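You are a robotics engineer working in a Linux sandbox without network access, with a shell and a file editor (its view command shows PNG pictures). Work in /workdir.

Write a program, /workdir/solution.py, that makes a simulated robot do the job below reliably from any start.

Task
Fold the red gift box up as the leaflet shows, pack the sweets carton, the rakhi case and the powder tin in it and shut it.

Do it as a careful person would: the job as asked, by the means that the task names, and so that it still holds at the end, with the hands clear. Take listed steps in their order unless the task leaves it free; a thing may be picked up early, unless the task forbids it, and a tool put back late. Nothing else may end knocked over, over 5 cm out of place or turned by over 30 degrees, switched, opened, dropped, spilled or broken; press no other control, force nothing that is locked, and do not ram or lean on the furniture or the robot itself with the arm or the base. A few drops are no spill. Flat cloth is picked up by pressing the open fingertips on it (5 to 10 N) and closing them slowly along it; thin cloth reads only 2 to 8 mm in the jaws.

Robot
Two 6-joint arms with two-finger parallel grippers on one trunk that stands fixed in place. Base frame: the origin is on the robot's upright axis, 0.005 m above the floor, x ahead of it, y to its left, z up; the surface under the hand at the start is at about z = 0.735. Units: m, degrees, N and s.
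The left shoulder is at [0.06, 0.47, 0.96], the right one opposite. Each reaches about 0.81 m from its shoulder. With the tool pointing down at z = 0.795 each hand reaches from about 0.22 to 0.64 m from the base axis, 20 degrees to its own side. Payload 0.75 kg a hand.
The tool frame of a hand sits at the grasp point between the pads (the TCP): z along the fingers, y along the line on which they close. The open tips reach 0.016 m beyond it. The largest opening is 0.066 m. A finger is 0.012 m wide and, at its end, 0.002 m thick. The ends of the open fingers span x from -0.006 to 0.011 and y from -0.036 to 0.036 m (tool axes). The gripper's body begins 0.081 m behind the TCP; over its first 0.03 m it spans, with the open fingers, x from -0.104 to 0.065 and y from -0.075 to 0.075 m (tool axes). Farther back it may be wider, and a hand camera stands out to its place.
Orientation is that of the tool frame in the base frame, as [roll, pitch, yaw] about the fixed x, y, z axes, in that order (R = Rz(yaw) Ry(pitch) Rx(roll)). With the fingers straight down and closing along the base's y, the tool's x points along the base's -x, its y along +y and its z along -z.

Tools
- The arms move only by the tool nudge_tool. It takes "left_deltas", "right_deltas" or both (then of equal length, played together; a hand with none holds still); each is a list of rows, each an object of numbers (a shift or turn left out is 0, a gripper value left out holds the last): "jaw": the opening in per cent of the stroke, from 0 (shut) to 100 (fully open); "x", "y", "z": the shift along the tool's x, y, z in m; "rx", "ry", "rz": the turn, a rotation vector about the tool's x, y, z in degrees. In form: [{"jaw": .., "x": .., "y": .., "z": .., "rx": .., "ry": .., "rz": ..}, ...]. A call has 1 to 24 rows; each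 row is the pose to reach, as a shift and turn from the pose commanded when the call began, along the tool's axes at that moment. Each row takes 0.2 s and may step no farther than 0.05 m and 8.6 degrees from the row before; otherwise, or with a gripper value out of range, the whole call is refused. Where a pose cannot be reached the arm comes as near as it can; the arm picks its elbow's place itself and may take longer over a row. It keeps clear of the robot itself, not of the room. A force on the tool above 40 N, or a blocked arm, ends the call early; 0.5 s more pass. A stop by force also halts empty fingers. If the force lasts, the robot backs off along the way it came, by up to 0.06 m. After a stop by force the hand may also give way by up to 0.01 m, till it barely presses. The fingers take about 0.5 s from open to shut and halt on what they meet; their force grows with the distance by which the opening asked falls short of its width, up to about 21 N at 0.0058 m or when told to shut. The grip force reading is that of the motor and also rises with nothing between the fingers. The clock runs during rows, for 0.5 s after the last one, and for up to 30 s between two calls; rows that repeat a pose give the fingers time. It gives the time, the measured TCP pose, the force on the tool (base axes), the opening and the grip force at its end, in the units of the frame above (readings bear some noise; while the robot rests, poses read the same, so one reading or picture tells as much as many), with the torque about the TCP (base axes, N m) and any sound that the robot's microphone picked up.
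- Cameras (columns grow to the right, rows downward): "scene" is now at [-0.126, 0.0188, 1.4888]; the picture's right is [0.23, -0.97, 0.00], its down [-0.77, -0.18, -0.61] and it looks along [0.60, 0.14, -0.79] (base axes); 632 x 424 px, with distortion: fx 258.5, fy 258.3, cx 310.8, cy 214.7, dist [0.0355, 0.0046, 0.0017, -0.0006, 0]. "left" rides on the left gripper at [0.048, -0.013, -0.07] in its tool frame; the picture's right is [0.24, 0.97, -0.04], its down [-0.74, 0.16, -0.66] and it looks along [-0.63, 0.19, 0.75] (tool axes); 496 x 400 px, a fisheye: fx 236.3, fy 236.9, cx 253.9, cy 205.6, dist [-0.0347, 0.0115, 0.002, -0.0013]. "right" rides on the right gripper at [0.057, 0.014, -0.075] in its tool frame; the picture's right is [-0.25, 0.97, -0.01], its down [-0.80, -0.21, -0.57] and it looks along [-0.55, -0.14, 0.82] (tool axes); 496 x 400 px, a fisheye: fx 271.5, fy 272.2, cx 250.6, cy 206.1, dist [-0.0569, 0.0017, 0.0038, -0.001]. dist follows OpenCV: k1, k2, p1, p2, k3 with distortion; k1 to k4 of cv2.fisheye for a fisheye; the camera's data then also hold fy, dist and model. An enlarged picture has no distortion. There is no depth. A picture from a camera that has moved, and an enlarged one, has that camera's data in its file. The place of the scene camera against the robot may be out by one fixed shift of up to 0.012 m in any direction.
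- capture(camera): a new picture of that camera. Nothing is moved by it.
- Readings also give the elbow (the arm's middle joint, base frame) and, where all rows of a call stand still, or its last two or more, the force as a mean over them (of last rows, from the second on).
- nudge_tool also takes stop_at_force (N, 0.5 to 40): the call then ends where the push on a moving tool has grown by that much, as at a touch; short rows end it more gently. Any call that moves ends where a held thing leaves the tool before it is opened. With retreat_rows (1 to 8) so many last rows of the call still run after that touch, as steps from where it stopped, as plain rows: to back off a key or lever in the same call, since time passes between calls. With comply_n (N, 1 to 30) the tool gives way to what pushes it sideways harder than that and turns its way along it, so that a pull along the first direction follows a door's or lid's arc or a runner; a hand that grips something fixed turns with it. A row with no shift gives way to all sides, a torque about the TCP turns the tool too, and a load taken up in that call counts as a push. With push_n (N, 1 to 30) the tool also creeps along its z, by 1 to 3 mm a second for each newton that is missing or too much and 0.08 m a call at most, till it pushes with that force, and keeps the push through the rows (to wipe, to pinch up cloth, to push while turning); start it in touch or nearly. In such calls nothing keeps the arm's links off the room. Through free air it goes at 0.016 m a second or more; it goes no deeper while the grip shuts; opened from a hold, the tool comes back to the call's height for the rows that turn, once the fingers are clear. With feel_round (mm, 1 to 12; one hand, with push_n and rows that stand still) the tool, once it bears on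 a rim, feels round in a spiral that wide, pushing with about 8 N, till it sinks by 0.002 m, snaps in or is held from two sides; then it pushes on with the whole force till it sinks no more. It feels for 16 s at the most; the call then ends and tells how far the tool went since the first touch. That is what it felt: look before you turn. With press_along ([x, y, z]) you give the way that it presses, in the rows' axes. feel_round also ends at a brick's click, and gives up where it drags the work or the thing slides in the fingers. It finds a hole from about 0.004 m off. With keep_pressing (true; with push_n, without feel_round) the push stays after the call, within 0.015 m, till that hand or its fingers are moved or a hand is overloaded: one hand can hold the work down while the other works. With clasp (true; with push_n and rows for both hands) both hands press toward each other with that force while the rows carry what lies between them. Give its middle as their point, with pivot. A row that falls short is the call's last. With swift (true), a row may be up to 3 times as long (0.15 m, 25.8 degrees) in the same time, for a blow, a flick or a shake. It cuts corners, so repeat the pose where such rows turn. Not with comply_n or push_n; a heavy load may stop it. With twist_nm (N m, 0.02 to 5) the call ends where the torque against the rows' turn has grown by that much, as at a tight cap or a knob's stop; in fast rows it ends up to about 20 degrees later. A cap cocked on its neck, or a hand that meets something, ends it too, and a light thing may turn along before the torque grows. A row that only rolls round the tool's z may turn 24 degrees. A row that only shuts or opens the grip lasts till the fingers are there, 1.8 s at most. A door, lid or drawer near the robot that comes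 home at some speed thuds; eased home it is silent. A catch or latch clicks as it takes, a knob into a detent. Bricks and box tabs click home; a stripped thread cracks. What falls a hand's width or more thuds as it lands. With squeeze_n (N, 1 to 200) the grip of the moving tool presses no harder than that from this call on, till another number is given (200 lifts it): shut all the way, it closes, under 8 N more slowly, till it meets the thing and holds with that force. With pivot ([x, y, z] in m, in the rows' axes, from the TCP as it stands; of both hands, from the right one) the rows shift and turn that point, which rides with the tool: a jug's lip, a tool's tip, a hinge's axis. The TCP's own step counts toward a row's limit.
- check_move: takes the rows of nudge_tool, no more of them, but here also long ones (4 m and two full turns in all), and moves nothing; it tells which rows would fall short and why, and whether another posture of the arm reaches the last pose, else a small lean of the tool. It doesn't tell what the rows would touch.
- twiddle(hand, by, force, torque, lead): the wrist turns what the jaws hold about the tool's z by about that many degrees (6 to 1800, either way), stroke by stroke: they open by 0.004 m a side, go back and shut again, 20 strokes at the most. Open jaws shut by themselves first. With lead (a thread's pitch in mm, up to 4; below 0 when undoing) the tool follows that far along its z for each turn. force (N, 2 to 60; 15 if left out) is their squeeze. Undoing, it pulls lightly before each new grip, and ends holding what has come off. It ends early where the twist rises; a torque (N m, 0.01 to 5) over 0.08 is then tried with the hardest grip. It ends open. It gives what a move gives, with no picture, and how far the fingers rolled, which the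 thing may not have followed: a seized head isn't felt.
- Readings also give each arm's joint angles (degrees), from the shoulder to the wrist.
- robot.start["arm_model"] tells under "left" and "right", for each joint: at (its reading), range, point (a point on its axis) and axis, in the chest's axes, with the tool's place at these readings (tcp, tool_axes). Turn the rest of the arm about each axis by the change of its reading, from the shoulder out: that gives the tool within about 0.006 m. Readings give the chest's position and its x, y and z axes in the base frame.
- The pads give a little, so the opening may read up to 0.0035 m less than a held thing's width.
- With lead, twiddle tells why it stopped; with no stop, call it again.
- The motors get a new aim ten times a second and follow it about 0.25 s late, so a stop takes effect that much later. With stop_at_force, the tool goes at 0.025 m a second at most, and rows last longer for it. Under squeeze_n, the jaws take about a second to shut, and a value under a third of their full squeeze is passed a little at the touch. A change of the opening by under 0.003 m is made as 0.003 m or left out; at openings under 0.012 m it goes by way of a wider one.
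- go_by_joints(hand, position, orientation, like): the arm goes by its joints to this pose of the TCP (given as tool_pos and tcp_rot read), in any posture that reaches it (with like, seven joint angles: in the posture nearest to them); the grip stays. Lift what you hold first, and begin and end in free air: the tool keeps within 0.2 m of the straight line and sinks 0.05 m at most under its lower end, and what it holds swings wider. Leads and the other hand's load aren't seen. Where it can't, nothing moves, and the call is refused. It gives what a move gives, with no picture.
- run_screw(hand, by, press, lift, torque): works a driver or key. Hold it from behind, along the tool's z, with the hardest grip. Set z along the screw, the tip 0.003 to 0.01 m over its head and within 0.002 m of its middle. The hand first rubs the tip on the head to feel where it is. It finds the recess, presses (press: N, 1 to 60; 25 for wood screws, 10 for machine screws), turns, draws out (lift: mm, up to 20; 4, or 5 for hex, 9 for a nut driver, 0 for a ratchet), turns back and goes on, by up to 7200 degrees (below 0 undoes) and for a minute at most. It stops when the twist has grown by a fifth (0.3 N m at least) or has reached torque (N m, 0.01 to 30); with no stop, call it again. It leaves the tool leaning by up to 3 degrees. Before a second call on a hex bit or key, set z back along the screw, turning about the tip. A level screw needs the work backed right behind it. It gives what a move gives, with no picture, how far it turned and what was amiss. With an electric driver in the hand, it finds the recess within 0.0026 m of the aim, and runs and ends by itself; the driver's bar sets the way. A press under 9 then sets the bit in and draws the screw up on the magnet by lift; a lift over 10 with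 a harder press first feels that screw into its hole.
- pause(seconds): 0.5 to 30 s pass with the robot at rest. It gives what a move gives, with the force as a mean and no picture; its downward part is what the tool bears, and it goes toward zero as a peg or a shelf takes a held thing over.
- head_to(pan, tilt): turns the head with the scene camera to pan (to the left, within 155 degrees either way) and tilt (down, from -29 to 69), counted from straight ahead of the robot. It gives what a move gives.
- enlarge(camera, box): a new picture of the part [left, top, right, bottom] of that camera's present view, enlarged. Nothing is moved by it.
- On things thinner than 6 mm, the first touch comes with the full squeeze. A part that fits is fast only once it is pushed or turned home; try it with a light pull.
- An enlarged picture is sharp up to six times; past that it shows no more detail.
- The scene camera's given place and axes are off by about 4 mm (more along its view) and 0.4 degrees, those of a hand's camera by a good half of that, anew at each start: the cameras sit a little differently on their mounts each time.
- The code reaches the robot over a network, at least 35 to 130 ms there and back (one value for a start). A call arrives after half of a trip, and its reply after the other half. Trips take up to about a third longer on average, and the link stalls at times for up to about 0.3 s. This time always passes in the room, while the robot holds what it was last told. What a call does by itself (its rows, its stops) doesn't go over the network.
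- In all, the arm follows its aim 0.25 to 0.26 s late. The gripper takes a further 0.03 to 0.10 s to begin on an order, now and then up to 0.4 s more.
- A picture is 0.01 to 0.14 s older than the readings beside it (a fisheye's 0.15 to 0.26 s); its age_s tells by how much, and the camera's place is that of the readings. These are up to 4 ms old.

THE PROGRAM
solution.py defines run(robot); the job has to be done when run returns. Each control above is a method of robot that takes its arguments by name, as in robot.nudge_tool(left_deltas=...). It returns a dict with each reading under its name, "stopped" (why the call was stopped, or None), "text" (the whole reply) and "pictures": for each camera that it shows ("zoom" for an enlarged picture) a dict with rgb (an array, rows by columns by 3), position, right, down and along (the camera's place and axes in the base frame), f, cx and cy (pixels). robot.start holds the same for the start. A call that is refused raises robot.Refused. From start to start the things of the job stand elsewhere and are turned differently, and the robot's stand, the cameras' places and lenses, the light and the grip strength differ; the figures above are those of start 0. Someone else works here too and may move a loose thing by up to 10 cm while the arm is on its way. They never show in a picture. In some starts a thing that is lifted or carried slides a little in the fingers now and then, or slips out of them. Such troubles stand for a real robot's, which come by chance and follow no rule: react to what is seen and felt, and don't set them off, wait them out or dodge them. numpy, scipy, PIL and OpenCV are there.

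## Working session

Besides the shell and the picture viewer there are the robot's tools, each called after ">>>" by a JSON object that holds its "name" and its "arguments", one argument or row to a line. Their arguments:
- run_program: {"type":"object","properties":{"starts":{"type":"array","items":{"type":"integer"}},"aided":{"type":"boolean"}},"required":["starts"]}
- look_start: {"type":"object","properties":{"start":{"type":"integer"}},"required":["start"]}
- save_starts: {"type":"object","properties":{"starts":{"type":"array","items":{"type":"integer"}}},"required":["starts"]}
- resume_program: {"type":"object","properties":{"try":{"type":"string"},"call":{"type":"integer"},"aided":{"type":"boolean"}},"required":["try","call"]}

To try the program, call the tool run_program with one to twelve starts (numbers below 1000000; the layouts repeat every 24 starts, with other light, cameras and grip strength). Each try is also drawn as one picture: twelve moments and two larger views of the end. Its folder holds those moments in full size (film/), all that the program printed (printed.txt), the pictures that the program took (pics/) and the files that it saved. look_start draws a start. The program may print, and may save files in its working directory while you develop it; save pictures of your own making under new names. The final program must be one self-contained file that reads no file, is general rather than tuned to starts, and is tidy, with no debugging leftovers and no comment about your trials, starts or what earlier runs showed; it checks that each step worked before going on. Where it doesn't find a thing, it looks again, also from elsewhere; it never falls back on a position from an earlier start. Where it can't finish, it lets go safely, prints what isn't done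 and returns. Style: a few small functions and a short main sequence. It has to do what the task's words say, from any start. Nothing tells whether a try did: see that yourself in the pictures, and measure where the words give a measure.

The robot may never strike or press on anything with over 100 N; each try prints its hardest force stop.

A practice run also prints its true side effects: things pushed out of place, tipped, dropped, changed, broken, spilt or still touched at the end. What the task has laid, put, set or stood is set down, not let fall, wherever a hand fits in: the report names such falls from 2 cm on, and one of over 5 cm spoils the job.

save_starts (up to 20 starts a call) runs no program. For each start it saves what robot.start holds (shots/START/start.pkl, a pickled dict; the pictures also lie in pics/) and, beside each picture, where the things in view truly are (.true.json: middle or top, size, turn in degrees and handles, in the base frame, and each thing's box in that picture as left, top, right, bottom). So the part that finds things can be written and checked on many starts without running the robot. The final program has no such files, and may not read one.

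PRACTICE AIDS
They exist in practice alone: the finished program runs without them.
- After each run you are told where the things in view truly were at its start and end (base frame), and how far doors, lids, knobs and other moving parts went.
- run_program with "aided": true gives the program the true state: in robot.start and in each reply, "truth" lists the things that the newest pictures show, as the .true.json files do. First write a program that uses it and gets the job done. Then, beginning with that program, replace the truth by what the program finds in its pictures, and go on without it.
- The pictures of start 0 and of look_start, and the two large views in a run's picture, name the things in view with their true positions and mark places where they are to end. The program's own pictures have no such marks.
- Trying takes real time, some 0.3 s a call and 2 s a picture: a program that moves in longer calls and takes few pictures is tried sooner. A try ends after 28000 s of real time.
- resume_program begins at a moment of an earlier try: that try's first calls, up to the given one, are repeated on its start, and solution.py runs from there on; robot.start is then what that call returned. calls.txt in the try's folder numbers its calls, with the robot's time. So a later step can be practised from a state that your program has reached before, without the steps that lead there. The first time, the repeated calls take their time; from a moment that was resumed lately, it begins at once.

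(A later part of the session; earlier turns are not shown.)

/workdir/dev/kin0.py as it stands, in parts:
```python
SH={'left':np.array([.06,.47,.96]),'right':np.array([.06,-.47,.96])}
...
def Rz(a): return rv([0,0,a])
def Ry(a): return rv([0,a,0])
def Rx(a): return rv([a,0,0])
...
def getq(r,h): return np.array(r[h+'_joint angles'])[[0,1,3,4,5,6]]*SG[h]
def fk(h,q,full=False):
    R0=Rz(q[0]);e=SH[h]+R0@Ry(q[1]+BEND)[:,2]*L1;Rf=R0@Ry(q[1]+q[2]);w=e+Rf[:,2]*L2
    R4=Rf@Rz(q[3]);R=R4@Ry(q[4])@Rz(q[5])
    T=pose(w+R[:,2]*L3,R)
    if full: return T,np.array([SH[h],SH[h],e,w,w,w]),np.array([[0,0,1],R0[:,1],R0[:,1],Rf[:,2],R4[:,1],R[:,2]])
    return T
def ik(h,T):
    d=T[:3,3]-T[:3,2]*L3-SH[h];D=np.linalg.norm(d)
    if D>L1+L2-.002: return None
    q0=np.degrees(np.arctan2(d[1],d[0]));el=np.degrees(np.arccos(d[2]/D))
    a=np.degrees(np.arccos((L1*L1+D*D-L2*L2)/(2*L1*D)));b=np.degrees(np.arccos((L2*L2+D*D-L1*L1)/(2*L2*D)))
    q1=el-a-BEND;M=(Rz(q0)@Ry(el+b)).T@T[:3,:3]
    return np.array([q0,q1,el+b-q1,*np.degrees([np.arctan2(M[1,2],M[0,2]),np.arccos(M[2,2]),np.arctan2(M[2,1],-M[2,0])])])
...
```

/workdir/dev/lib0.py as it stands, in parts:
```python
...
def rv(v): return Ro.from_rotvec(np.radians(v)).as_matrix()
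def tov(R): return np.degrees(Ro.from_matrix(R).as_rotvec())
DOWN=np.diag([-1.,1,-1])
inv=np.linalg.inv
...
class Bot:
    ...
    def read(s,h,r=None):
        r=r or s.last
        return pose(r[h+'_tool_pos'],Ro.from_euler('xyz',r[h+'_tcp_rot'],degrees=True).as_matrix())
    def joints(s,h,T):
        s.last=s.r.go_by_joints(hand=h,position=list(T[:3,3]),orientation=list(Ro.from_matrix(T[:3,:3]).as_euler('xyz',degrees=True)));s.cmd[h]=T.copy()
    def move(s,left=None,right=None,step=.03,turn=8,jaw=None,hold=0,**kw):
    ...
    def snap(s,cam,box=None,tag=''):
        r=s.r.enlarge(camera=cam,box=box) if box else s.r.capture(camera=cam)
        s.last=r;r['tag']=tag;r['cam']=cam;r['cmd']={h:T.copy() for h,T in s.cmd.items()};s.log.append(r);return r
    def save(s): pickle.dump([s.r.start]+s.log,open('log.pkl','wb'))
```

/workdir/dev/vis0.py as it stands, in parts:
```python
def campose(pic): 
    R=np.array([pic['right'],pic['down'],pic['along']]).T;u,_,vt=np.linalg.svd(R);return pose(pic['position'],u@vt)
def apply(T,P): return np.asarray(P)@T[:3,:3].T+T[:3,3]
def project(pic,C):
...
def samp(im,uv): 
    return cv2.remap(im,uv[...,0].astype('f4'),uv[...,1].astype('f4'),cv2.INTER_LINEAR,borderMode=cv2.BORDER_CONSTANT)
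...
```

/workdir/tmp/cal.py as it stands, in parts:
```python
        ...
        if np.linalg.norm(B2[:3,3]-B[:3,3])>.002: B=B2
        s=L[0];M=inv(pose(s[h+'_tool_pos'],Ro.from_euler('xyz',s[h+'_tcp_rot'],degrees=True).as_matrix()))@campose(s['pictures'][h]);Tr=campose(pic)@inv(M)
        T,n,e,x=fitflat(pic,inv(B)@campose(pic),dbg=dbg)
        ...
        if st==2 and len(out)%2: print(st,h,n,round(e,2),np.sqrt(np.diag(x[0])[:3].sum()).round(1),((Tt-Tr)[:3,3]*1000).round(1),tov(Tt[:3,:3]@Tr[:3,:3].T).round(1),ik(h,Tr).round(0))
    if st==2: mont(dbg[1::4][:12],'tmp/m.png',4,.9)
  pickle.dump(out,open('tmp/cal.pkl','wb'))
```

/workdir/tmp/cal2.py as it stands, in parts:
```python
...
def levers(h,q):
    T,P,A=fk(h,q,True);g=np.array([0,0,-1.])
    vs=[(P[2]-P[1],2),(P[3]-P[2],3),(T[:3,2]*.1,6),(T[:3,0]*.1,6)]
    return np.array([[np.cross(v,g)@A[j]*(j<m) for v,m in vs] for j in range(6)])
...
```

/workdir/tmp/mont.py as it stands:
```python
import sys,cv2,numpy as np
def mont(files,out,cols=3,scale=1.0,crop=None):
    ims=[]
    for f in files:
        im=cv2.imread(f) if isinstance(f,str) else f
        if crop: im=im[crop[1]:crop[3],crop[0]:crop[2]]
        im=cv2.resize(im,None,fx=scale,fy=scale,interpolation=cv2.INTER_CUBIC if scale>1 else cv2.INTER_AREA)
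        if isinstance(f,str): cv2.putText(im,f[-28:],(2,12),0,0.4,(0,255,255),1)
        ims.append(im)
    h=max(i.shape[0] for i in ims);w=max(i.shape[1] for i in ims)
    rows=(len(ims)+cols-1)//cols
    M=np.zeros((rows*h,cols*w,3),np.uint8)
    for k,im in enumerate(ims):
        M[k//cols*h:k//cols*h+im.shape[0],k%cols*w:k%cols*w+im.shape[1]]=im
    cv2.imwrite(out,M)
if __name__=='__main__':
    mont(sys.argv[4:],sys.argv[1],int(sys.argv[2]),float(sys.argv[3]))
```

```bash
cd /workdir
cat dev/lib0.py dev/kin0.py dev/vis0.py > solution.py; cat >> solution.py <<'E'
def run(robot):
    b=Bot(robot);rng=np.random.default_rng(1);data=[]
    park={'left':pose([.3,.35,1.0],DOWN),'right':pose([.3,-.55,1.0],DOWN)}
    for h in park: b.joints(h,park[h])
    for rr,tilt,roll in((.3,0,0),(.42,0,60),(.55,10,-60),(.64,20,0),(.72,35,0)):
      for h in park:
        az=-50 if h=='left' else 50
        T=pose(SH[h]*[1,1,0]+Rz(az)@[rr,0,.88],Rz(az)@Ry(-tilt)@Rx(15)@Rz(roll)@DOWN)
        if rr<.35: T=pose(SH[h]*[1,1,0]+[rr,0,.88],DOWN)
        b.move(**{h:T});q0=ik(h,T);q=q0.copy()
        for k in range(4):
            sg=np.sign(rng.normal(size=6)) if k%2==0 else -sg
            for amt,n in((3.5,10),(.3,2),(1.5,1)):
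                qs=[q+sg*amt*(i+1)/n for i in range(n)];b.move(**{h:[fk(h,x) for x in qs]},step=.049);q=qs[-1]
                data.append((h,amt,sg,q,b.last))
        b.last=robot.pause(seconds=10);data.append((h,0,sg,q,b.last))
        b.move(**{h:park[h]})
    pickle.dump(data,open('id.pkl','wb'))
    if robot.start['head pan, tilt'][0]>10:
        pic=robot.start['pictures']['scene'];p=np.array([.33,-.1,1.05]);v=p-pic['position'];v/=np.linalg.norm(v)
        z=np.cross([0,0,1],v);z/=np.linalg.norm(z);x=np.cross(v,z)
        for R,j in((np.array([x,v,z]).T,0),(np.array([v,-x,z]).T,0),(np.array([v,-x,z]).T,100)):
            b.joints('right',pose(p,R));b.move(right=pose(p,R),jaw=j,hold=4);T=b.read('right')
            u=project(pic,apply(inv(campose(pic)),p-z*.08));r=b.snap('scene',[int(u[0]-63),int(u[1]-52),int(u[0]+63),int(u[1]+52)]);r['T']=T
            u=project(pic,apply(inv(campose(pic)),p-z*.03));r=b.snap('scene',[int(u[0]-36),int(u[1]-24),int(u[0]+36),int(u[1]+24)]);r['T']=T
        b.save()
E
```

```text
(no output)
```

>>> {"name": "run_program", "arguments": {
  "starts": [0,3]
}}

```text
start 0: the program crashed; ended at 282 s after 123 calls; force stops 0; side effects: none; picture: runs/005_start0/film.png
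truly, at the start (base frame, m): red gift box middle [0.392, -0.141, 0.736], turned -170.0 degrees; sweets carton middle [0.325, 0.17, 0.755], turned 86.0 degrees; red gift box inside top [0.392, -0.143, 0.737], turned -170.0 degrees; rakhi case middle [0.399, 0.114, 0.754], turned 105.0 degrees; powder tin middle [0.504, 0.105, 0.755], turned 9.0 degrees; small project board middle [0.41, 0.135, 0.741], turned 84.0 degrees; red gift box back wall middle [0.41, -0.241, 0.736], turned to 0.0 degrees (shut 90.0, open 0.0); red gift box inner wall middle [0.364, 0.013, 0.736], turned to -0.0 degrees (shut 90.0, open 0.0); red gift box lid middle [0.427, -0.336, 0.736], turned to -0.0 degrees (shut 90.0, open 0.0); red gift box wall top middle [0.369, -0.014, 0.736], turned to -0.1 degrees (shut 90.0, open 0.0); red gift box left back ear middle [0.524, -0.219, 0.736], turned to 0.0 degrees (shut 90.0, open 0.0); red gift box right back ear middle [0.295, -0.26, 0.736], turned to 0.0 degrees (shut 90.0, open 0.0); red gift box front wall middle [0.374, -0.042, 0.736], turned to 0.0 degrees (shut 90.0, open 0.0); red gift box left side middle [0.507, -0.121, 0.736], turned to 0.1 degrees (shut 90.0, open 0.0); red gift box left lid wing middle [0.533, -0.321, 0.736], turned to 0.0 degrees (shut 90.0, open 0.0); red gift box right side middle [0.277, -0.162, 0.736], turned to -0.0 degrees (shut 90.0, open 0.0)
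truly, at the end (base frame, m): red gift box middle [0.392, -0.141, 0.736], turned -170.0 degrees; sweets carton middle [0.325, 0.17, 0.755], turned 86.0 degrees; red gift box inside top [0.392, -0.143, 0.737], turned -170.0 degrees; rakhi case middle [0.399, 0.114, 0.754], turned 105.0 degrees; powder tin middle [0.504, 0.105, 0.755], turned 9.0 degrees; red gift box left front ear middle [0.489, -0.021, 0.736], turned to 0.0 degrees (shut 90.0, open 0.0); red gift box left side middle [0.507, -0.121, 0.736], turned to 0.1 degrees (shut 90.0, open 0.0); red gift box front wall middle [0.374, -0.042, 0.736], turned to 0.0 degrees (shut 90.0, open 0.0); red gift box wall top middle [0.369, -0.014, 0.736], turned to -0.1 degrees (shut 90.0, open 0.0); red gift box left back ear middle [0.524, -0.219, 0.736], turned to 0.0 degrees (shut 90.0, open 0.0); gift box leaflet middle [0.689, -0.181, 0.868], turned -75.0 degrees; red gift box inner wall middle [0.364, 0.013, 0.736], turned to -0.0 degrees (shut 90.0, open 0.0); red gift box back wall middle [0.41, -0.241, 0.736], turned to 0.0 degrees (shut 90.0, open 0.0); small project board middle [0.41, 0.135, 0.741], turned 84.0 degrees; red gift box right front ear middle [0.259, -0.062, 0.736], turned to -0.0 degrees (shut 90.0, open 0.0); red gift box right side middle [0.277, -0.162, 0.736], turned to -0.0 degrees (shut 90.0, open 0.0)
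truly, parts that move: red gift box back wall turns from 90 (shut) to 0 (open) degrees: 0 at the start, 0 to 0 on the way, 0 at the end; red gift box inner wall turns from 90 (shut) to 0 (open) degrees: -0 at the start, -0 to -0 on the way, -0 at the end; red gift box lid turns from 90 (shut) to 0 (open) degrees: -0 at the start, -0 to -0 on the way, -0 at the end; red gift box wall top turns from 90 (shut) to 0 (open) degrees: -0.1 at the start, -0.1 to -0.1 on the way, -0.1 at the end; red gift box left back ear turns from 90 (shut) to 0 (open) degrees: 0 at the start, 0 to 0 on the way, 0 at the end; red gift box right back ear turns from 90 (shut) to 0 (open) degrees: 0 at the start, 0 to 0 on the way, 0 at the end; red gift box front wall turns from 90 (shut) to 0 (open) degrees: 0 at the start, 0 to 0 on the way, 0 at the end; red gift box left side turns from 90 (shut) to 0 (open) degrees: 0.1 at the start, 0.1 to 0.1 on the way, 0.1 at the end
Traceback (most recent call last):
  File "solution.py", line 132, in run
    b.move(**{h:T});q0=ik(h,T);q=q0.copy()
                                 ^^^^^^^
AttributeError: 'NoneType' object has no attribute 'copy'

start 3: the program crashed; ended at 290 s after 123 calls; force stops 0; side effects: none; picture: runs/005_start3/film.png
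truly, at the start (base frame, m): red gift box middle [0.373, -0.228, 0.75], turned -167.0 degrees; sweets carton middle [0.387, 0.113, 0.767], turned -72.0 degrees; red gift box inside top [0.373, -0.229, 0.751], turned -167.0 degrees; rakhi case middle [0.481, 0.135, 0.767], turned 13.0 degrees; powder tin middle [0.561, 0.141, 0.768], turned 9.0 degrees; small project board middle [0.485, 0.121, 0.753], turned 96.0 degrees; red gift box inner wall middle [0.338, -0.075, 0.75], turned to -0.0 degrees (shut 90.0, open 0.0); red gift box wall top middle [0.344, -0.102, 0.75], turned to -0.0 degrees (shut 90.0, open 0.0); red gift box front wall middle [0.35, -0.13, 0.75], turned to -0.0 degrees (shut 90.0, open 0.0); red gift box right front ear middle [0.236, -0.155, 0.75], turned to -0.0 degrees (shut 90.0, open 0.0); red gift box right side middle [0.259, -0.254, 0.75], turned to -0.0 degrees (shut 90.0, open 0.0); red gift box left front ear middle [0.464, -0.103, 0.75], turned to -0.0 degrees (shut 90.0, open 0.0); red gift box left side middle [0.487, -0.202, 0.75], turned to -0.0 degrees (shut 90.0, open 0.0); red gift box back wall middle [0.395, -0.326, 0.75], turned to -0.0 degrees (shut 90.0, open 0.0); red gift box right back ear middle [0.281, -0.351, 0.75], turned to 0.0 degrees (shut 90.0, open 0.0); red gift box left back ear middle [0.509, -0.3, 0.75], turned to 0.0 degrees (shut 90.0, open 0.0)
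truly, at the end (base frame, m): red gift box middle [0.373, -0.228, 0.75], turned -167.0 degrees; sweets carton middle [0.387, 0.113, 0.767], turned -72.0 degrees; red gift box inside top [0.373, -0.229, 0.751], turned -167.0 degrees; rakhi case middle [0.481, 0.135, 0.767], turned 13.0 degrees; powder tin middle [0.561, 0.141, 0.768], turned 9.0 degrees; red gift box left front ear middle [0.464, -0.103, 0.75], turned to -0.0 degrees (shut 90.0, open 0.0); red gift box left side middle [0.487, -0.202, 0.75], turned to -0.0 degrees (shut 90.0, open 0.0); red gift box wall top middle [0.344, -0.102, 0.75], turned to -0.0 degrees (shut 90.0, open 0.0); red gift box front wall middle [0.35, -0.13, 0.75], turned to -0.0 degrees (shut 90.0, open 0.0); red gift box inner wall middle [0.338, -0.075, 0.75], turned to -0.0 degrees (shut 90.0, open 0.0); small project board middle [0.485, 0.121, 0.753], turned 96.0 degrees; red gift box left back ear middle [0.509, -0.3, 0.75], turned to 0.0 degrees (shut 90.0, open 0.0); red gift box right lid wing middle [0.312, -0.448, 0.75], turned to 0.0 degrees (shut 90.0, open 0.0); red gift box lid flap middle [0.437, -0.512, 0.75], turned to 0.0 degrees (shut 90.0, open 0.0); gift box leaflet middle [0.76, -0.219, 0.881], turned -96.0 degrees; red gift box lid middle [0.416, -0.421, 0.75], turned to 0.0 degrees (shut 90.0, open 0.0)
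truly, parts that move: red gift box inner wall turns from 90 (shut) to 0 (open) degrees: -0 at the start, -0 to -0 on the way, -0 at the end; red gift box wall top turns from 90 (shut) to 0 (open) degrees: -0 at the start, -0 to -0 on the way, -0 at the end; red gift box front wall turns from 90 (shut) to 0 (open) degrees: -0 at the start, -0 to -0 on the way, -0 at the end; red gift box right front ear turns from 90 (shut) to 0 (open) degrees: -0 at the start, -0 to -0 on the way, -0 at the end; red gift box right side turns from 90 (shut) to 0 (open) degrees: -0 at the start, -0 to -0 on the way, -0 at the end; red gift box left front ear turns from 90 (shut) to 0 (open) degrees: -0 at the start, -0 to -0 on the way, -0 at the end; red gift box left side turns from 90 (shut) to 0 (open) degrees: -0 at the start, -0 to -0 on the way, -0 at the end; red gift box back wall turns from 90 (shut) to 0 (open) degrees: -0 at the start, -0 to -0 on the way, -0 at the end
Traceback (most recent call last):
  File "solution.py", line 132, in run
    b.move(**{h:T});q0=ik(h,T);q=q0.copy()
                                 ^^^^^^^
AttributeError: 'NoneType' object has no attribute 'copy'
```

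```bash
cd /workdir; sed -i 's/(.72,35,0)/(.67,35,0)/' solution.py; python3 - <<'E'
exec(open('/workdir/solution.py').read())
h='right';az=50
print(ik(h,pose(SH[h]*[1,1,0]+Rz(az)@[.67,0,.88],Rz(az)@Ry(-35)@Rx(15)@DOWN)))
E
```

```text
[ 44.7207  50.4658  52.4454  25.2921  46.2654 -22.6355]
```

>>> {"name": "run_program", "arguments": {
  "starts": [0],
  "aided": true
}}

```text
start 0: the program ran to its end; ended at 364 s after 164 calls; force stops 0; side effects: none; picture: runs/006_start0/film.png
truly, at the start (base frame, m): red gift box middle [0.392, -0.141, 0.736], turned -170.0 degrees; sweets carton middle [0.325, 0.17, 0.755], turned 86.0 degrees; red gift box inside top [0.392, -0.143, 0.737], turned -170.0 degrees; rakhi case middle [0.399, 0.114, 0.754], turned 105.0 degrees; powder tin middle [0.504, 0.105, 0.755], turned 9.0 degrees; small project board middle [0.41, 0.135, 0.741], turned 84.0 degrees; red gift box back wall middle [0.41, -0.241, 0.736], turned to 0.0 degrees (shut 90.0, open 0.0); red gift box inner wall middle [0.364, 0.013, 0.736], turned to -0.0 degrees (shut 90.0, open 0.0); red gift box lid middle [0.427, -0.336, 0.736], turned to -0.0 degrees (shut 90.0, open 0.0); red gift box wall top middle [0.369, -0.014, 0.736], turned to -0.1 degrees (shut 90.0, open 0.0); red gift box left back ear middle [0.524, -0.219, 0.736], turned to 0.0 degrees (shut 90.0, open 0.0); red gift box right back ear middle [0.295, -0.26, 0.736], turned to 0.0 degrees (shut 90.0, open 0.0); red gift box front wall middle [0.374, -0.042, 0.736], turned to 0.0 degrees (shut 90.0, open 0.0); red gift box left side middle [0.507, -0.121, 0.736], turned to 0.1 degrees (shut 90.0, open 0.0); red gift box left lid wing middle [0.533, -0.321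, 0.736], turned to 0.0 degrees (shut 90.0, open 0.0); red gift box right side middle [0.277, -0.162, 0.736], turned to -0.0 degrees (shut 90.0, open 0.0)
truly, at the end (base frame, m): red gift box middle [0.392, -0.141, 0.736], turned -170.0 degrees; sweets carton middle [0.325, 0.17, 0.755], turned 86.0 degrees; red gift box inside top [0.392, -0.143, 0.737], turned -170.0 degrees; rakhi case middle [0.399, 0.114, 0.754], turned 105.0 degrees; powder tin middle [0.504, 0.105, 0.755], turned 9.0 degrees; red gift box front wall middle [0.374, -0.042, 0.736], turned to 0.0 degrees (shut 90.0, open 0.0); red gift box right front ear middle [0.259, -0.062, 0.736], turned to -0.0 degrees (shut 90.0, open 0.0); red gift box right side middle [0.277, -0.162, 0.736], turned to -0.0 degrees (shut 90.0, open 0.0); red gift box wall top middle [0.369, -0.014, 0.736], turned to -0.1 degrees (shut 90.0, open 0.0); red gift box inner wall middle [0.364, 0.013, 0.736], turned to -0.0 degrees (shut 90.0, open 0.0); red gift box back wall middle [0.41, -0.241, 0.736], turned to 0.0 degrees (shut 90.0, open 0.0); red gift box right back ear middle [0.295, -0.26, 0.736], turned to 0.0 degrees (shut 90.0, open 0.0); small project board middle [0.41, 0.135, 0.741], turned 84.0 degrees; red gift box left front ear middle [0.489, -0.021, 0.736], turned to 0.0 degrees (shut 90.0, open 0.0); red gift box left side middle [0.507, -0.121, 0.736], turned to 0.1 degrees (shut 90.0, open 0.0); red gift box left back ear middle [0.524, -0.219, 0.736], turned to 0.0 degrees (shut 90.0, open 0.0)
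truly, parts that move: red gift box back wall turns from 90 (shut) to 0 (open) degrees: 0 at the start, 0 to 0 on the way, 0 at the end; red gift box inner wall turns from 90 (shut) to 0 (open) degrees: -0 at the start, -0 to -0 on the way, -0 at the end; red gift box lid turns from 90 (shut) to 0 (open) degrees: -0 at the start, -0 to -0 on the way, -0 at the end; red gift box wall top turns from 90 (shut) to 0 (open) degrees: -0.1 at the start, -0.1 to -0.1 on the way, -0.1 at the end; red gift box left back ear turns from 90 (shut) to 0 (open) degrees: 0 at the start, 0 to 0 on the way, 0 at the end; red gift box right back ear turns from 90 (shut) to 0 (open) degrees: 0 at the start, 0 to 0 on the way, 0 at the end; red gift box front wall turns from 90 (shut) to 0 (open) degrees: 0 at the start, 0 to 0 on the way, 0 at the end; red gift box left side turns from 90 (shut) to 0 (open) degrees: 0.1 at the start, 0.1 to 0.1 on the way, 0.1 at the end
```

```bash
cd /workdir; cat > tmp/id.py <<'E'
import sys;sys.path.insert(0,'tmp')
from cal2 import *
from mont import mont
d=pickle.load(open('runs/006_start0/id.pkl','rb'))
R=[]
for h,amt,sg,qc,r in d:
    T=pose(r[h+'_tool_pos'],Ro.from_euler('xyz',r[h+'_tcp_rot'],degrees=True).as_matrix());q=getq(r,h)
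    T,P,A=fk(h,q,True);t=np.cross(A,T[:3,3]-P)@r[h+'_force']+A@r[h+'_moment']
    R.append((h,amt,sg,q,q-qc,t))
for x in R[78:91]: print(x[0],x[1],x[2],x[4],x[5])
for j in range(6):
    X=np.array([[x[5][j],*levers(x[0],x[3])[j]] for x in R]);X[abs(X)<1e-9]=0;y=np.array([x[4][j] for x in R]);c=np.linalg.lstsq(X,y,rcond=None)[0];g=X[:,1:]@c[1:]
    sg=np.array([x[2][j] for x in R]);X2=np.c_[sg,sg*abs(g)];c2=np.linalg.lstsq(X2,y-g,rcond=None)[0];amt=np.array([x[1] for x in R]);e=(X2@c2-y+g)*sg
    print(j,'deg/Nm %.3f'%c[0],c[1:],np.std(X@c-y).round(3),'fric',c2,[(e[amt==a].mean().round(2).item(),e[amt==a].std().round(2).item()) for a in(3.5,.3,1.5,0)])
L=pickle.load(open('runs/006_start0/log.pkl','rb'));ims=[]
for i,r in enumerate(L[1:]):
    if i in(2,5): continue
    pic=r['pictures']['zoom'];big=i%2==0;s=2.2 if big else 5.5;w=130 if big else 52;z0=-230 if big else -80
    a=np.arange(-w,w,1/s);z=np.arange(z0,25,1/s);P=np.zeros((len(z),len(a),3));P[...,2]=z[:,None];P[...,int(i>1)]=a[None]
    im=samp(pic['rgb'],project(pic,apply(inv(campose(pic))@r['T'],P/1000)))[...,::-1];im=(255*(im/255)**.6).astype('u1').copy()
    st=20 if big else 10
    for v in range(-120,121,st): cv2.line(im,(int((v+w)*s),0),(int((v+w)*s),1000),(0,200,0));cv2.putText(im,str(v),(int((v+w)*s)-10,12),0,.4,(0,0,255))
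    for v in range(-220,21,st): cv2.line(im,(0,int((v-z0)*s)),(1000,int((v-z0)*s)),(0,200,0));cv2.putText(im,str(v),(0,int((v-z0)*s)),0,.4,(0,0,255))
    ims.append(im)
mont(ims,'tmp/m.png',2,1)
E
python3 tmp/id.py
```

```text
left 3.5 [-1.  1.  1.  1. -1. -1.] [ 0.15  0.47  0.01 -0.26  0.17 -0.12] [-0.21 -2.82 -2.15  0.23 -0.74 -0.02]
left 0.3 [-1.  1.  1.  1. -1. -1.] [ 0.25  0.57 -0.19 -0.36  0.37  0.28] [-0.28 -2.16 -1.49  0.07 -0.5  -0.05]
left 1.5 [-1.  1.  1.  1. -1. -1.] [ 0.05  0.27  0.31 -0.26  0.07 -0.02] [-0.24 -2.11 -1.72  0.08 -0.63 -0.05]
left 3.5 [ 1. -1. -1. -1.  1.  1.] [-0.15  2.67  0.51  0.14  0.37 -0.12] [-0.41  3.13  0.92 -0.28 -0.7   0.02]
left 0.3 [ 1. -1. -1. -1.  1.  1.] [-0.15  1.97  0.61  0.04 -0.13 -0.02] [-2.3  -1.27 -5.25  0.03 -4.98  0.02]
left 1.5 [ 1. -1. -1. -1.  1.  1.] [-0.05  2.07  1.51  0.24 -0.23 -0.32] [-0.01  4.15  2.09 -0.31  0.    0.01]
left 3.5 [-1. -1.  1.  1. -1. -1.] [ 0.35  2.37 -0.19 -0.76  0.37  0.68] [-2.04 -0.26 -4.54 -0.19 -4.65 -0.04]
left 0.3 [-1. -1.  1.  1. -1. -1.] [ 0.15  2.67 -0.49 -0.36  0.67  0.48] [-1.07  0.92 -2.13 -0.22 -2.87 -0.03]
left 1.5 [-1. -1.  1.  1. -1. -1.] [ 0.05  2.37  0.01 -0.46  0.17  0.28] [-1.83 -0.46 -4.66 -0.03 -4.52 -0.02]
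left 3.5 [ 1.  1. -1. -1.  1.  1.] [-0.05  0.37  0.81 -0.06 -0.03  0.18] [ 0.29 -0.92 -0.17  0.2   0.4  -0.  ]
left 0.3 [ 1.  1. -1. -1.  1.  1.] [-0.15  0.37  1.01 -0.06 -0.13 -0.12] [ 0.97  1.3   3.51 -0.02  3.05  0.07]
left 1.5 [ 1.  1. -1. -1.  1.  1.] [ 0.05  0.37  1.01  0.04 -0.03  0.08] [1.58 2.16 4.55 0.04 3.79 0.02]
left 0 [ 1.  1. -1. -1.  1.  1.] [ 0.15  0.37  0.91 -0.06 -0.03  0.18] [ 0.96  2.37  4.72 -0.13  3.84  0.04]
0 deg/Nm 0.017 [0. 0. 0. 0.] 0.184 fric [-0.13  0.  ] [(0.02, 0.1), (0.06, 0.1), (-0.06, 0.13), (-0.11, 0.15)]
1 deg/Nm 0.288 [2.21 2.06 3.52 1.11] 0.749 fric [-0.09 -0.76] [(-0.03, 0.25), (-0.03, 0.25), (0.04, 0.2), (0.05, 0.23)]
2 deg/Nm 0.138 [0.   1.67 3.   0.96] 0.313 fric [-0.32 -0.19] [(-0.05, 0.23), (-0.04, 0.22), (0.07, 0.28), (0.05, 0.23)]
3 deg/Nm 0.420 [-0.    0.    4.11 -1.13] 0.199 fric [-0.13 -0.22] [(-0.02, 0.15), (-0.02, 0.17), (0.04, 0.14), (-0.05, 0.08)]
4 deg/Nm -0.035 [ 0.   0.   1.  -1.1] 0.271 fric [-0.12 -0.76] [(-0.02, 0.19), (-0.03, 0.19), (0.05, 0.24), (-0.01, 0.18)]
5 deg/Nm 1.149 [ 0.    0.    0.   -1.77] 0.232 fric [-0.12 -0.48] [(-0.06, 0.2), (-0.01, 0.19), (0.07, 0.19), (-0.0, 0.21)]
```

View /workdir/tmp/m.png

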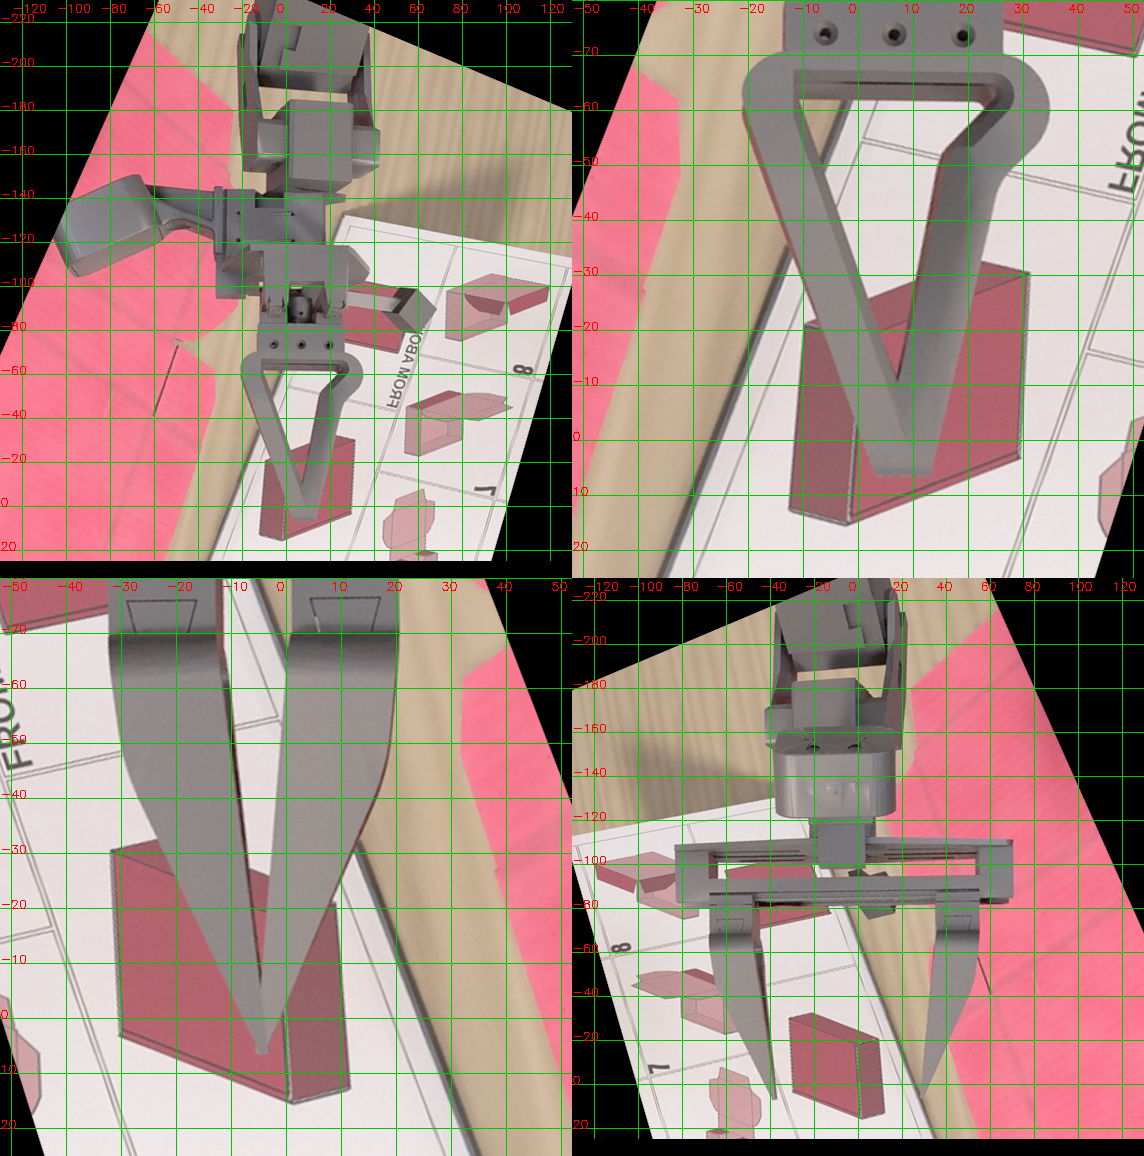

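```bash
cd /workdir; cat > tmp/id2.py <<'E'
import sys;sys.path.insert(0,'tmp')
from cal2 import *
d=pickle.load(open('runs/006_start0/id.pkl','rb'))
R=[]
for h,amt,sg,qc,r in d:
    T=pose(r[h+'_tool_pos'],Ro.from_euler('xyz',r[h+'_tcp_rot'],degrees=True).as_matrix());R.append((h,amt,sg,qc,T,levers(h,qc)))
def model(p,x):
    h,amt,sg,qc,T,Lv=x;t=Lv@np.r_[p[0],p[1],1,p[2]];return qc+p[3:9]*t-sg*(p[9:15]+p[15:21]*abs(t))
def res(p,x):
    M=fk(x[0],model(p,x));a=Rz(x[3][0]);return np.r_[a.T@(x[4]-M)[:3,3]*1000,a.T@tov(x[4][:3,:3]@M[:3,:3].T)*3]
p0=np.r_[1,1,0,[2]*6,[.2]*6,[0]*6]
s=least_squares(lambda p:np.r_[np.concatenate([res(p,x) for x in R]),(p-p0)*.05],p0,loss='soft_l1');p=s.x;print(p[:3],p[3:].reshape(3,6))
E=np.array([res(p,x) for x in R]);print(E.std(0))
for i in range(10): print(R[i*13][0],E[i*13:i*13+13].mean(0),E[i*13:i*13+13].std(0))
for x,e in list(zip(R,E))[78:104]: print(x[1],x[2],e)
E
python3 tmp/id2.py
```

```text
[3.04 1.75 0.07] [[  2.     1.02   0.98   4.18   1.58 -13.5 ]
 [  0.12   0.19   0.45   0.12   0.2    0.13]
 [  0.     0.6   -0.11   1.65  -1.24  -2.59]]
[0.66 1.05 1.12 0.36 0.52 0.5 ]
left [-0.21  0.13  0.3   0.    0.16 -0.22] [0.66 0.77 0.65 0.27 0.4  0.68]
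right [-0.27  0.05 -0.01  0.18  0.06 -0.1 ] [0.7  0.4  0.45 0.34 0.35 0.43]
left [ 0.17  0.12  0.63 -0.19 -0.28 -0.16] [0.61 0.38 0.64 0.19 0.52 0.54]
right [-0.05 -0.2  -0.51 -0.19  0.12  0.  ] [0.29 0.58 0.4  0.23 0.31 0.48]
left [-0.14  0.02  0.25  0.2   0.01 -0.04] [0.62 0.6  0.62 0.38 0.5  0.39]
right [ 0.33 -0.26 -0.45  0.21  0.11 -0.03] [0.42 1.22 0.61 0.46 0.32 0.32]
left [ 0.22  0.59  1.    0.01 -0.23  0.12] [0.86 1.15 1.68 0.31 0.69 0.39]
right [ 0.42 -0.21 -0.58 -0.06 -0.05 -0.3 ] [0.5  1.27 0.51 0.44 0.48 0.44]
left [-0.26  0.08  0.98  0.15 -0.06 -0.03] [0.57 1.33 1.37 0.25 0.48 0.49]
right [-0.14 -0.69 -0.92  0.08  0.19 -0.07] [0.74 1.49 1.28 0.37 0.73 0.63]
3.5 [-1.  1.  1.  1. -1. -1.] [ 0.86 -0.06  0.45  0.07 -0.89  0.65]
0.3 [-1.  1.  1.  1. -1. -1.] [ 0.41  1.17  0.27 -0.06 -0.3   0.22]
1.5 [-1.  1.  1.  1. -1. -1.] [ 0.29 -1.13  0.78 -0.04 -0.57  0.14]
3.5 [ 1. -1. -1. -1.  1.  1.] [-0.21 -0.1   0.37  0.49  0.56  0.48]
0.3 [ 1. -1. -1. -1.  1.  1.] [ 2.43  0.49  6.63  0.25 -2.17 -0.09]
1.5 [ 1. -1. -1. -1.  1.  1.] [-1.35  1.88  0.88  0.53  0.06  0.68]
3.5 [-1. -1.  1.  1. -1. -1.] [ 0.62  0.98  1.38 -0.71 -0.21 -0.49]
0.3 [-1. -1.  1.  1. -1. -1.] [ 0.22  0.41 -0.12  0.19  0.48  0.02]
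1.5 [-1. -1.  1.  1. -1. -1.] [ 0.74 -0.9   1.19 -0.09 -0.48 -0.62]
3.5 [ 1.  1. -1. -1.  1.  1.] [-0.01  0.25  0.39 -0.13  0.18 -0.27]
0.3 [ 1.  1. -1. -1.  1.  1.] [-0.06 -0.45  0.35 -0.21 -0.11  0.22]
1.5 [ 1.  1. -1. -1.  1.  1.] [-0.49  2.33  0.27 -0.08  0.08  0.33]
0 [ 1.  1. -1. -1.  1.  1.] [-0.57  2.75  0.17 -0.1   0.38  0.33]
3.5 [ 1.  1. -1. -1.  1.  1.] [ 0.77 -1.   -1.17  0.8  -0.01 -0.81]
0.3 [ 1.  1. -1. -1.  1.  1.] [ 0.3   0.33 -0.01 -0.62 -0.32  0.39]
1.5 [ 1.  1. -1. -1.  1.  1.] [ 0.53  0.91  0.02  0.11 -0.43 -0.12]
3.5 [-1. -1.  1.  1. -1. -1.] [-0.36  0.47 -0.97 -0.32 -0.18 -0.59]
0.3 [-1. -1.  1.  1. -1. -1.] [ 0.03  1.28 -0.98 -0.6   0.05  0.21]
1.5 [-1. -1.  1.  1. -1. -1.] [ 0.49 -0.84 -0.32 -0.11  0.49 -0.84]
3.5 [ 1.  1. -1. -1.  1. -1.] [ 1.1  -0.32  0.13 -0.01 -0.65  0.04]
0.3 [ 1.  1. -1. -1.  1. -1.] [ 1.41 -0.18 -0.31 -0.87 -0.45  0.17]
1.5 [ 1.  1. -1. -1.  1. -1.] [ 0.29  1.34 -0.38  0.53 -0.98  0.09]
3.5 [-1. -1.  1.  1. -1.  1.] [-0.15  0.39 -0.27 -0.04  0.43 -0.46]
0.3 [-1. -1.  1.  1. -1.  1.] [-0.28  0.29 -0.58  0.14  0.63 -0.41]
1.5 [-1. -1.  1.  1. -1.  1.] [ 0.64 -2.54 -1.42  0.11  0.41 -0.64]
0 [-1. -1.  1.  1. -1.  1.] [ 0.71 -2.89 -1.32  0.11  0.41 -0.94]
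```

```bash
cd /workdir
cat > tmp/lay.py <<'E'
import sys;sys.path.insert(0,'tmp')
from cal import *
ims=[]
for i in range(12):
    s=pickle.load(open('shots/%d/start.pkl'%i,'rb'));pic=s['pictures']['scene'];k=400
    xs=np.arange(.9,.1,-1/k);ys=np.arange(.55,-.8,-1/k);P=np.zeros((len(xs),len(ys),3));P[...,0]=xs[:,None];P[...,1]=ys;P[...,2]=.745
    im=samp(pic['rgb'],project(pic,apply(inv(campose(pic)),P)))[...,::-1].copy()
    for y,c in((.47,(255,0,0)),(-.47,(0,160,0))):
        for r in(.6,.73): cv2.circle(im,(int((.55-y)*k),int((.9-.06)*k)),int(r*k),c)
    cv2.putText(im,str(i),(5,25),0,.8,(0,0,0),2);ims.append(im)
mont(ims,'tmp/m.png',3,1)
E
python3 tmp/lay.py
```

```text
(no output)
```

View /workdir/tmp/m.png

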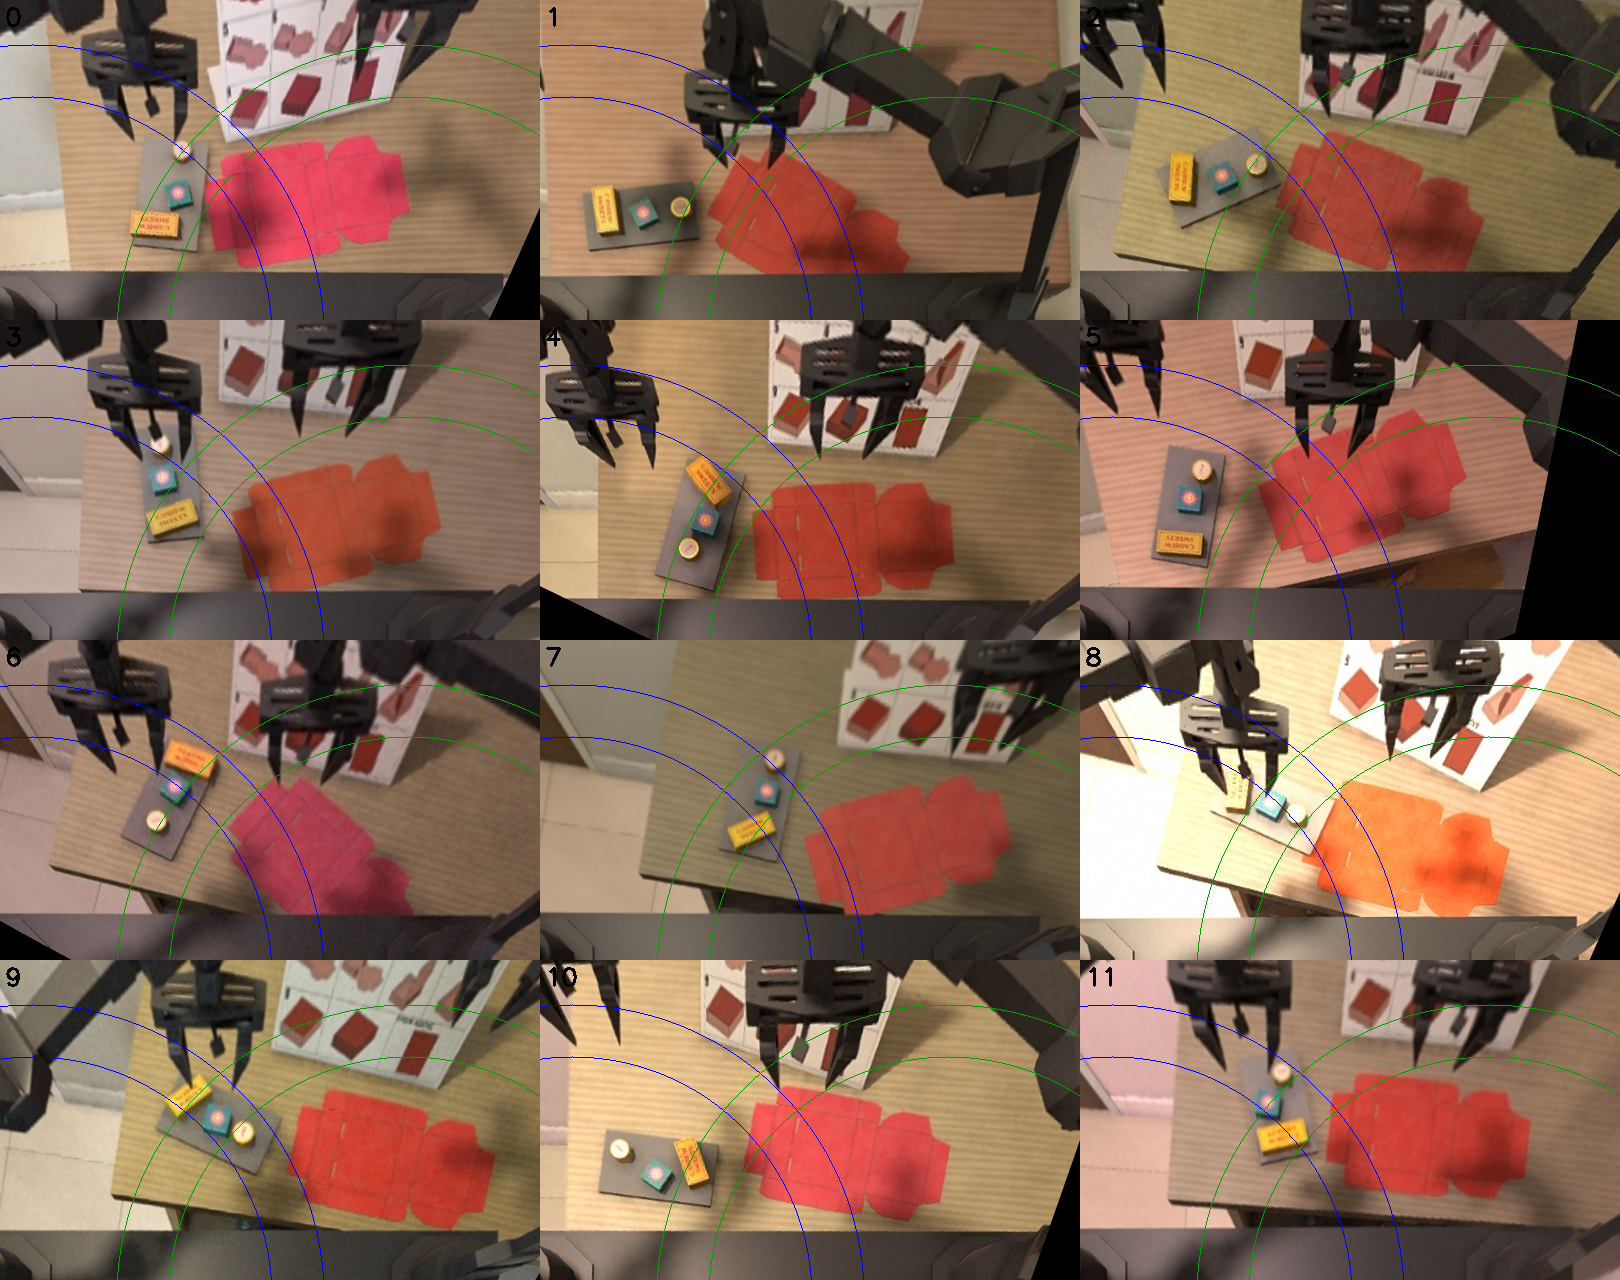

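```bash
cd /workdir
cat > tmp/ba.py <<'E'
import sys;sys.path.insert(0,'tmp')
from cal import *
from scipy.optimize import least_squares
np.set_printoptions(precision=2)
D=pickle.load(open('tmp/cal.pkl','rb'))
nE=len(OUT)
for st in(0,2):
    d=[x for x in D if x['st']==st and x['e']<.35 and x['n']>70]
    if st==0: d=d[:34]
    for x in d:
        cov,P,N,I,tgt=x['x'];pic=x['pic'];K=np.array([[pic['f'],0,pic['cx']],[0,pic['fy'],pic['cy']],[0,0,1]])
        u=cv2.fisheye.undistortPoints(tgt[None].astype('f8'),K,np.array(pic['dist']))[0];r=np.c_[u,np.ones(len(u))];x['ray']=r/np.linalg.norm(r,axis=1)[:,None]
        c=(inv(x['B'])@x['Tt']@x['M'])[:3,3];x['P']=P.copy();x['P'][:,2]=np.where(((c-P)*N).sum(1)>0,0,1)
        t=np.linalg.norm(P[:,:2]-OUT[I],axis=1)/np.linalg.norm(OUT[(I+1)%nE]-OUT[I],axis=1);m=I>=nE//2
        x['I']=np.where(m,nE-1-I,I);x['t']=np.where(m,1-t,t)
    def f(p):
        r=[];B=d[0]['B']@pose(p[:3]/1000,Rz(p[3]));G=p[30:].reshape(-1,2)
        for x in d:
            a=p[4:16] if x['h']=='left' else p[16:28];N=x['x'][2]
            T=inv(B)@fk(x['h'],x['q']+a[:6])@x['M']@pose(a[6:9]/1000,rv(a[9:12]))
            P=x['P']*[1,1,(2+p[28])/1000]+N*((G[x['I'],0]*(1-x['t'])+G[x['I'],1]*x['t'])/1000)[:,None]
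            n=np.cross(P-T[:3,3],np.cross(N,[0,0,1]));n/=np.linalg.norm(n,axis=1)[:,None]
            r.append(((n*(x['ray']@T[:3,:3].T)).sum(1)*250+p[29])/.3)
        return np.concatenate(r+[p[:4]/[.3,.3,.3,.1],p[4:28]/np.tile([2,2,2,3,3,4,2,2,2,.3,.3,.3],2),p[28:]/.5])
    s=least_squares(f,np.zeros(30+nE),loss='cauchy',max_nfev=30);p=s.x
    print(st,'med px',np.median(abs(s.fun))*.3,'box',p[:4],'\n',p[4:16],'\n',p[16:28],p[28:30],'\nsd',np.sqrt(np.diag(inv(s.jac.T@s.jac)))[:30])
    for i,g in enumerate(p[30:].reshape(-1,2)):
        if abs(g).max()>.001: print('  ',HALF[i],HALF[i+1],g)
E
python3 tmp/ba.py
```

```text
0 med px 0.24584651450083556 box [-4.39 -1.28  1.46 -0.13] 
 [-0.08 -0.24  0.23  0.13  1.09 -0.64  1.92 -1.64 -0.26 -0.31  0.46  0.09] 
 [ 0.36 -0.22  0.1  -0.6   1.2   2.33 -0.3   0.16 -1.54 -0.03  0.13  0.11] [ 0.14 -0.42] 
sd [0.11 0.25 0.19 0.01 0.01 0.03 0.04 0.01 0.02 0.45 0.41 0.1  0.1  0.02 0.3  0.34 0.01 0.02 0.02 0.01 0.01 0.37 0.38 0.06 0.07 0.01 0.21 0.3  0.14 0.06]
   (0, 182.5) (33, 182.5) [-0.3  -0.31]
   (35, 184) (67, 184) [ 0.24 -0.01]
   (69, 182.5) (86.5, 182.5) [-0.04 -0.16]
   (86.5, 182.5) (89, 131.4) [-1.08 -0.68]
   (92.5, 131) (131.5, 131) [2.05 2.24]
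   (131.5, 131) (142, 112) [ 0.7  -0.15]
   (142, 112) (142, 72.3) [-0.74 -0.8 ]
   (143.2, 72.2) (143.2, -72.2) [-0.6  -0.13]
   (142, -72.3) (142, -109) [-0.48 -0.2 ]
   (142, -109) (132.5, -128) [-0.65 -0.31]
   (132.5, -128) (92.5, -128) [0.43 0.37]
   (87.3, -130) (105, -141) [0.98 3.28]
   (105, -141) (120, -158) [2.79 1.68]
   (120, -158) (132.5, -181) [1.47 0.97]
   (132.5, -181) (132.5, -247) [0.29 0.69]
   (132.5, -247) (87.3, -264) [-0.31  0.16]
   (83.5, -269) (72, -312) [0.34 0.62]
   (72, -312) (0, -312) [1.78 2.88]
2 med px 0.23900442585187076 box [ 0.23 -2.41 -1.27 -0.34] 
 [ 0.26  0.08  0.06 -1.33 -0.51  5.09  0.48 -1.15  2.56  0.01 -0.02 -0.01] 
 [-0.57  0.15 -0.06  0.15  0.94  3.5  -3.57 -0.91 -1.57 -0.04 -0.03  0.01] [-0.16 -0.62] 
sd [0.08 0.25 0.15 0.01 0.01 0.03 0.03 0.01 0.01 0.3  0.27 0.08 0.07 0.01 0.19 0.23 0.01 0.02 0.02 0.01 0.01 0.3  0.26 0.07 0.07 0.01 0.18 0.25 0.12 0.04]
   (0, 182.5) (33, 182.5) [-0.15 -0.22]
   (35, 184) (67, 184) [0.29 0.39]
   (69, 182.5) (86.5, 182.5) [-0.05 -0.07]
   (86.5, 182.5) (89, 131.4) [-0.29 -0.08]
   (92.5, 131) (131.5, 131) [1.39 1.46]
   (131.5, 131) (142, 112) [1.05 0.03]
   (142, 112) (142, 72.3) [ 0.19 -0.13]
   (143.2, 72.2) (143.2, -72.2) [0.17 0.44]
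   (142, -72.3) (142, -109) [-0.02  0.24]
   (142, -109) (132.5, -128) [0.59 0.7 ]
   (132.5, -128) (92.5, -128) [2.14 2.1 ]
   (87.3, -130) (105, -141) [-0.13  2.35]
   (105, -141) (120, -158) [2.04 0.99]
   (120, -158) (132.5, -181) [0.76 0.35]
   (132.5, -181) (132.5, -247) [0.75 0.77]
   (132.5, -247) (87.3, -264) [1.17 2.19]
   (83.5, -269) (72, -312) [0.8 1.3]
   (72, -312) (0, -312) [3.51 4.17]
```

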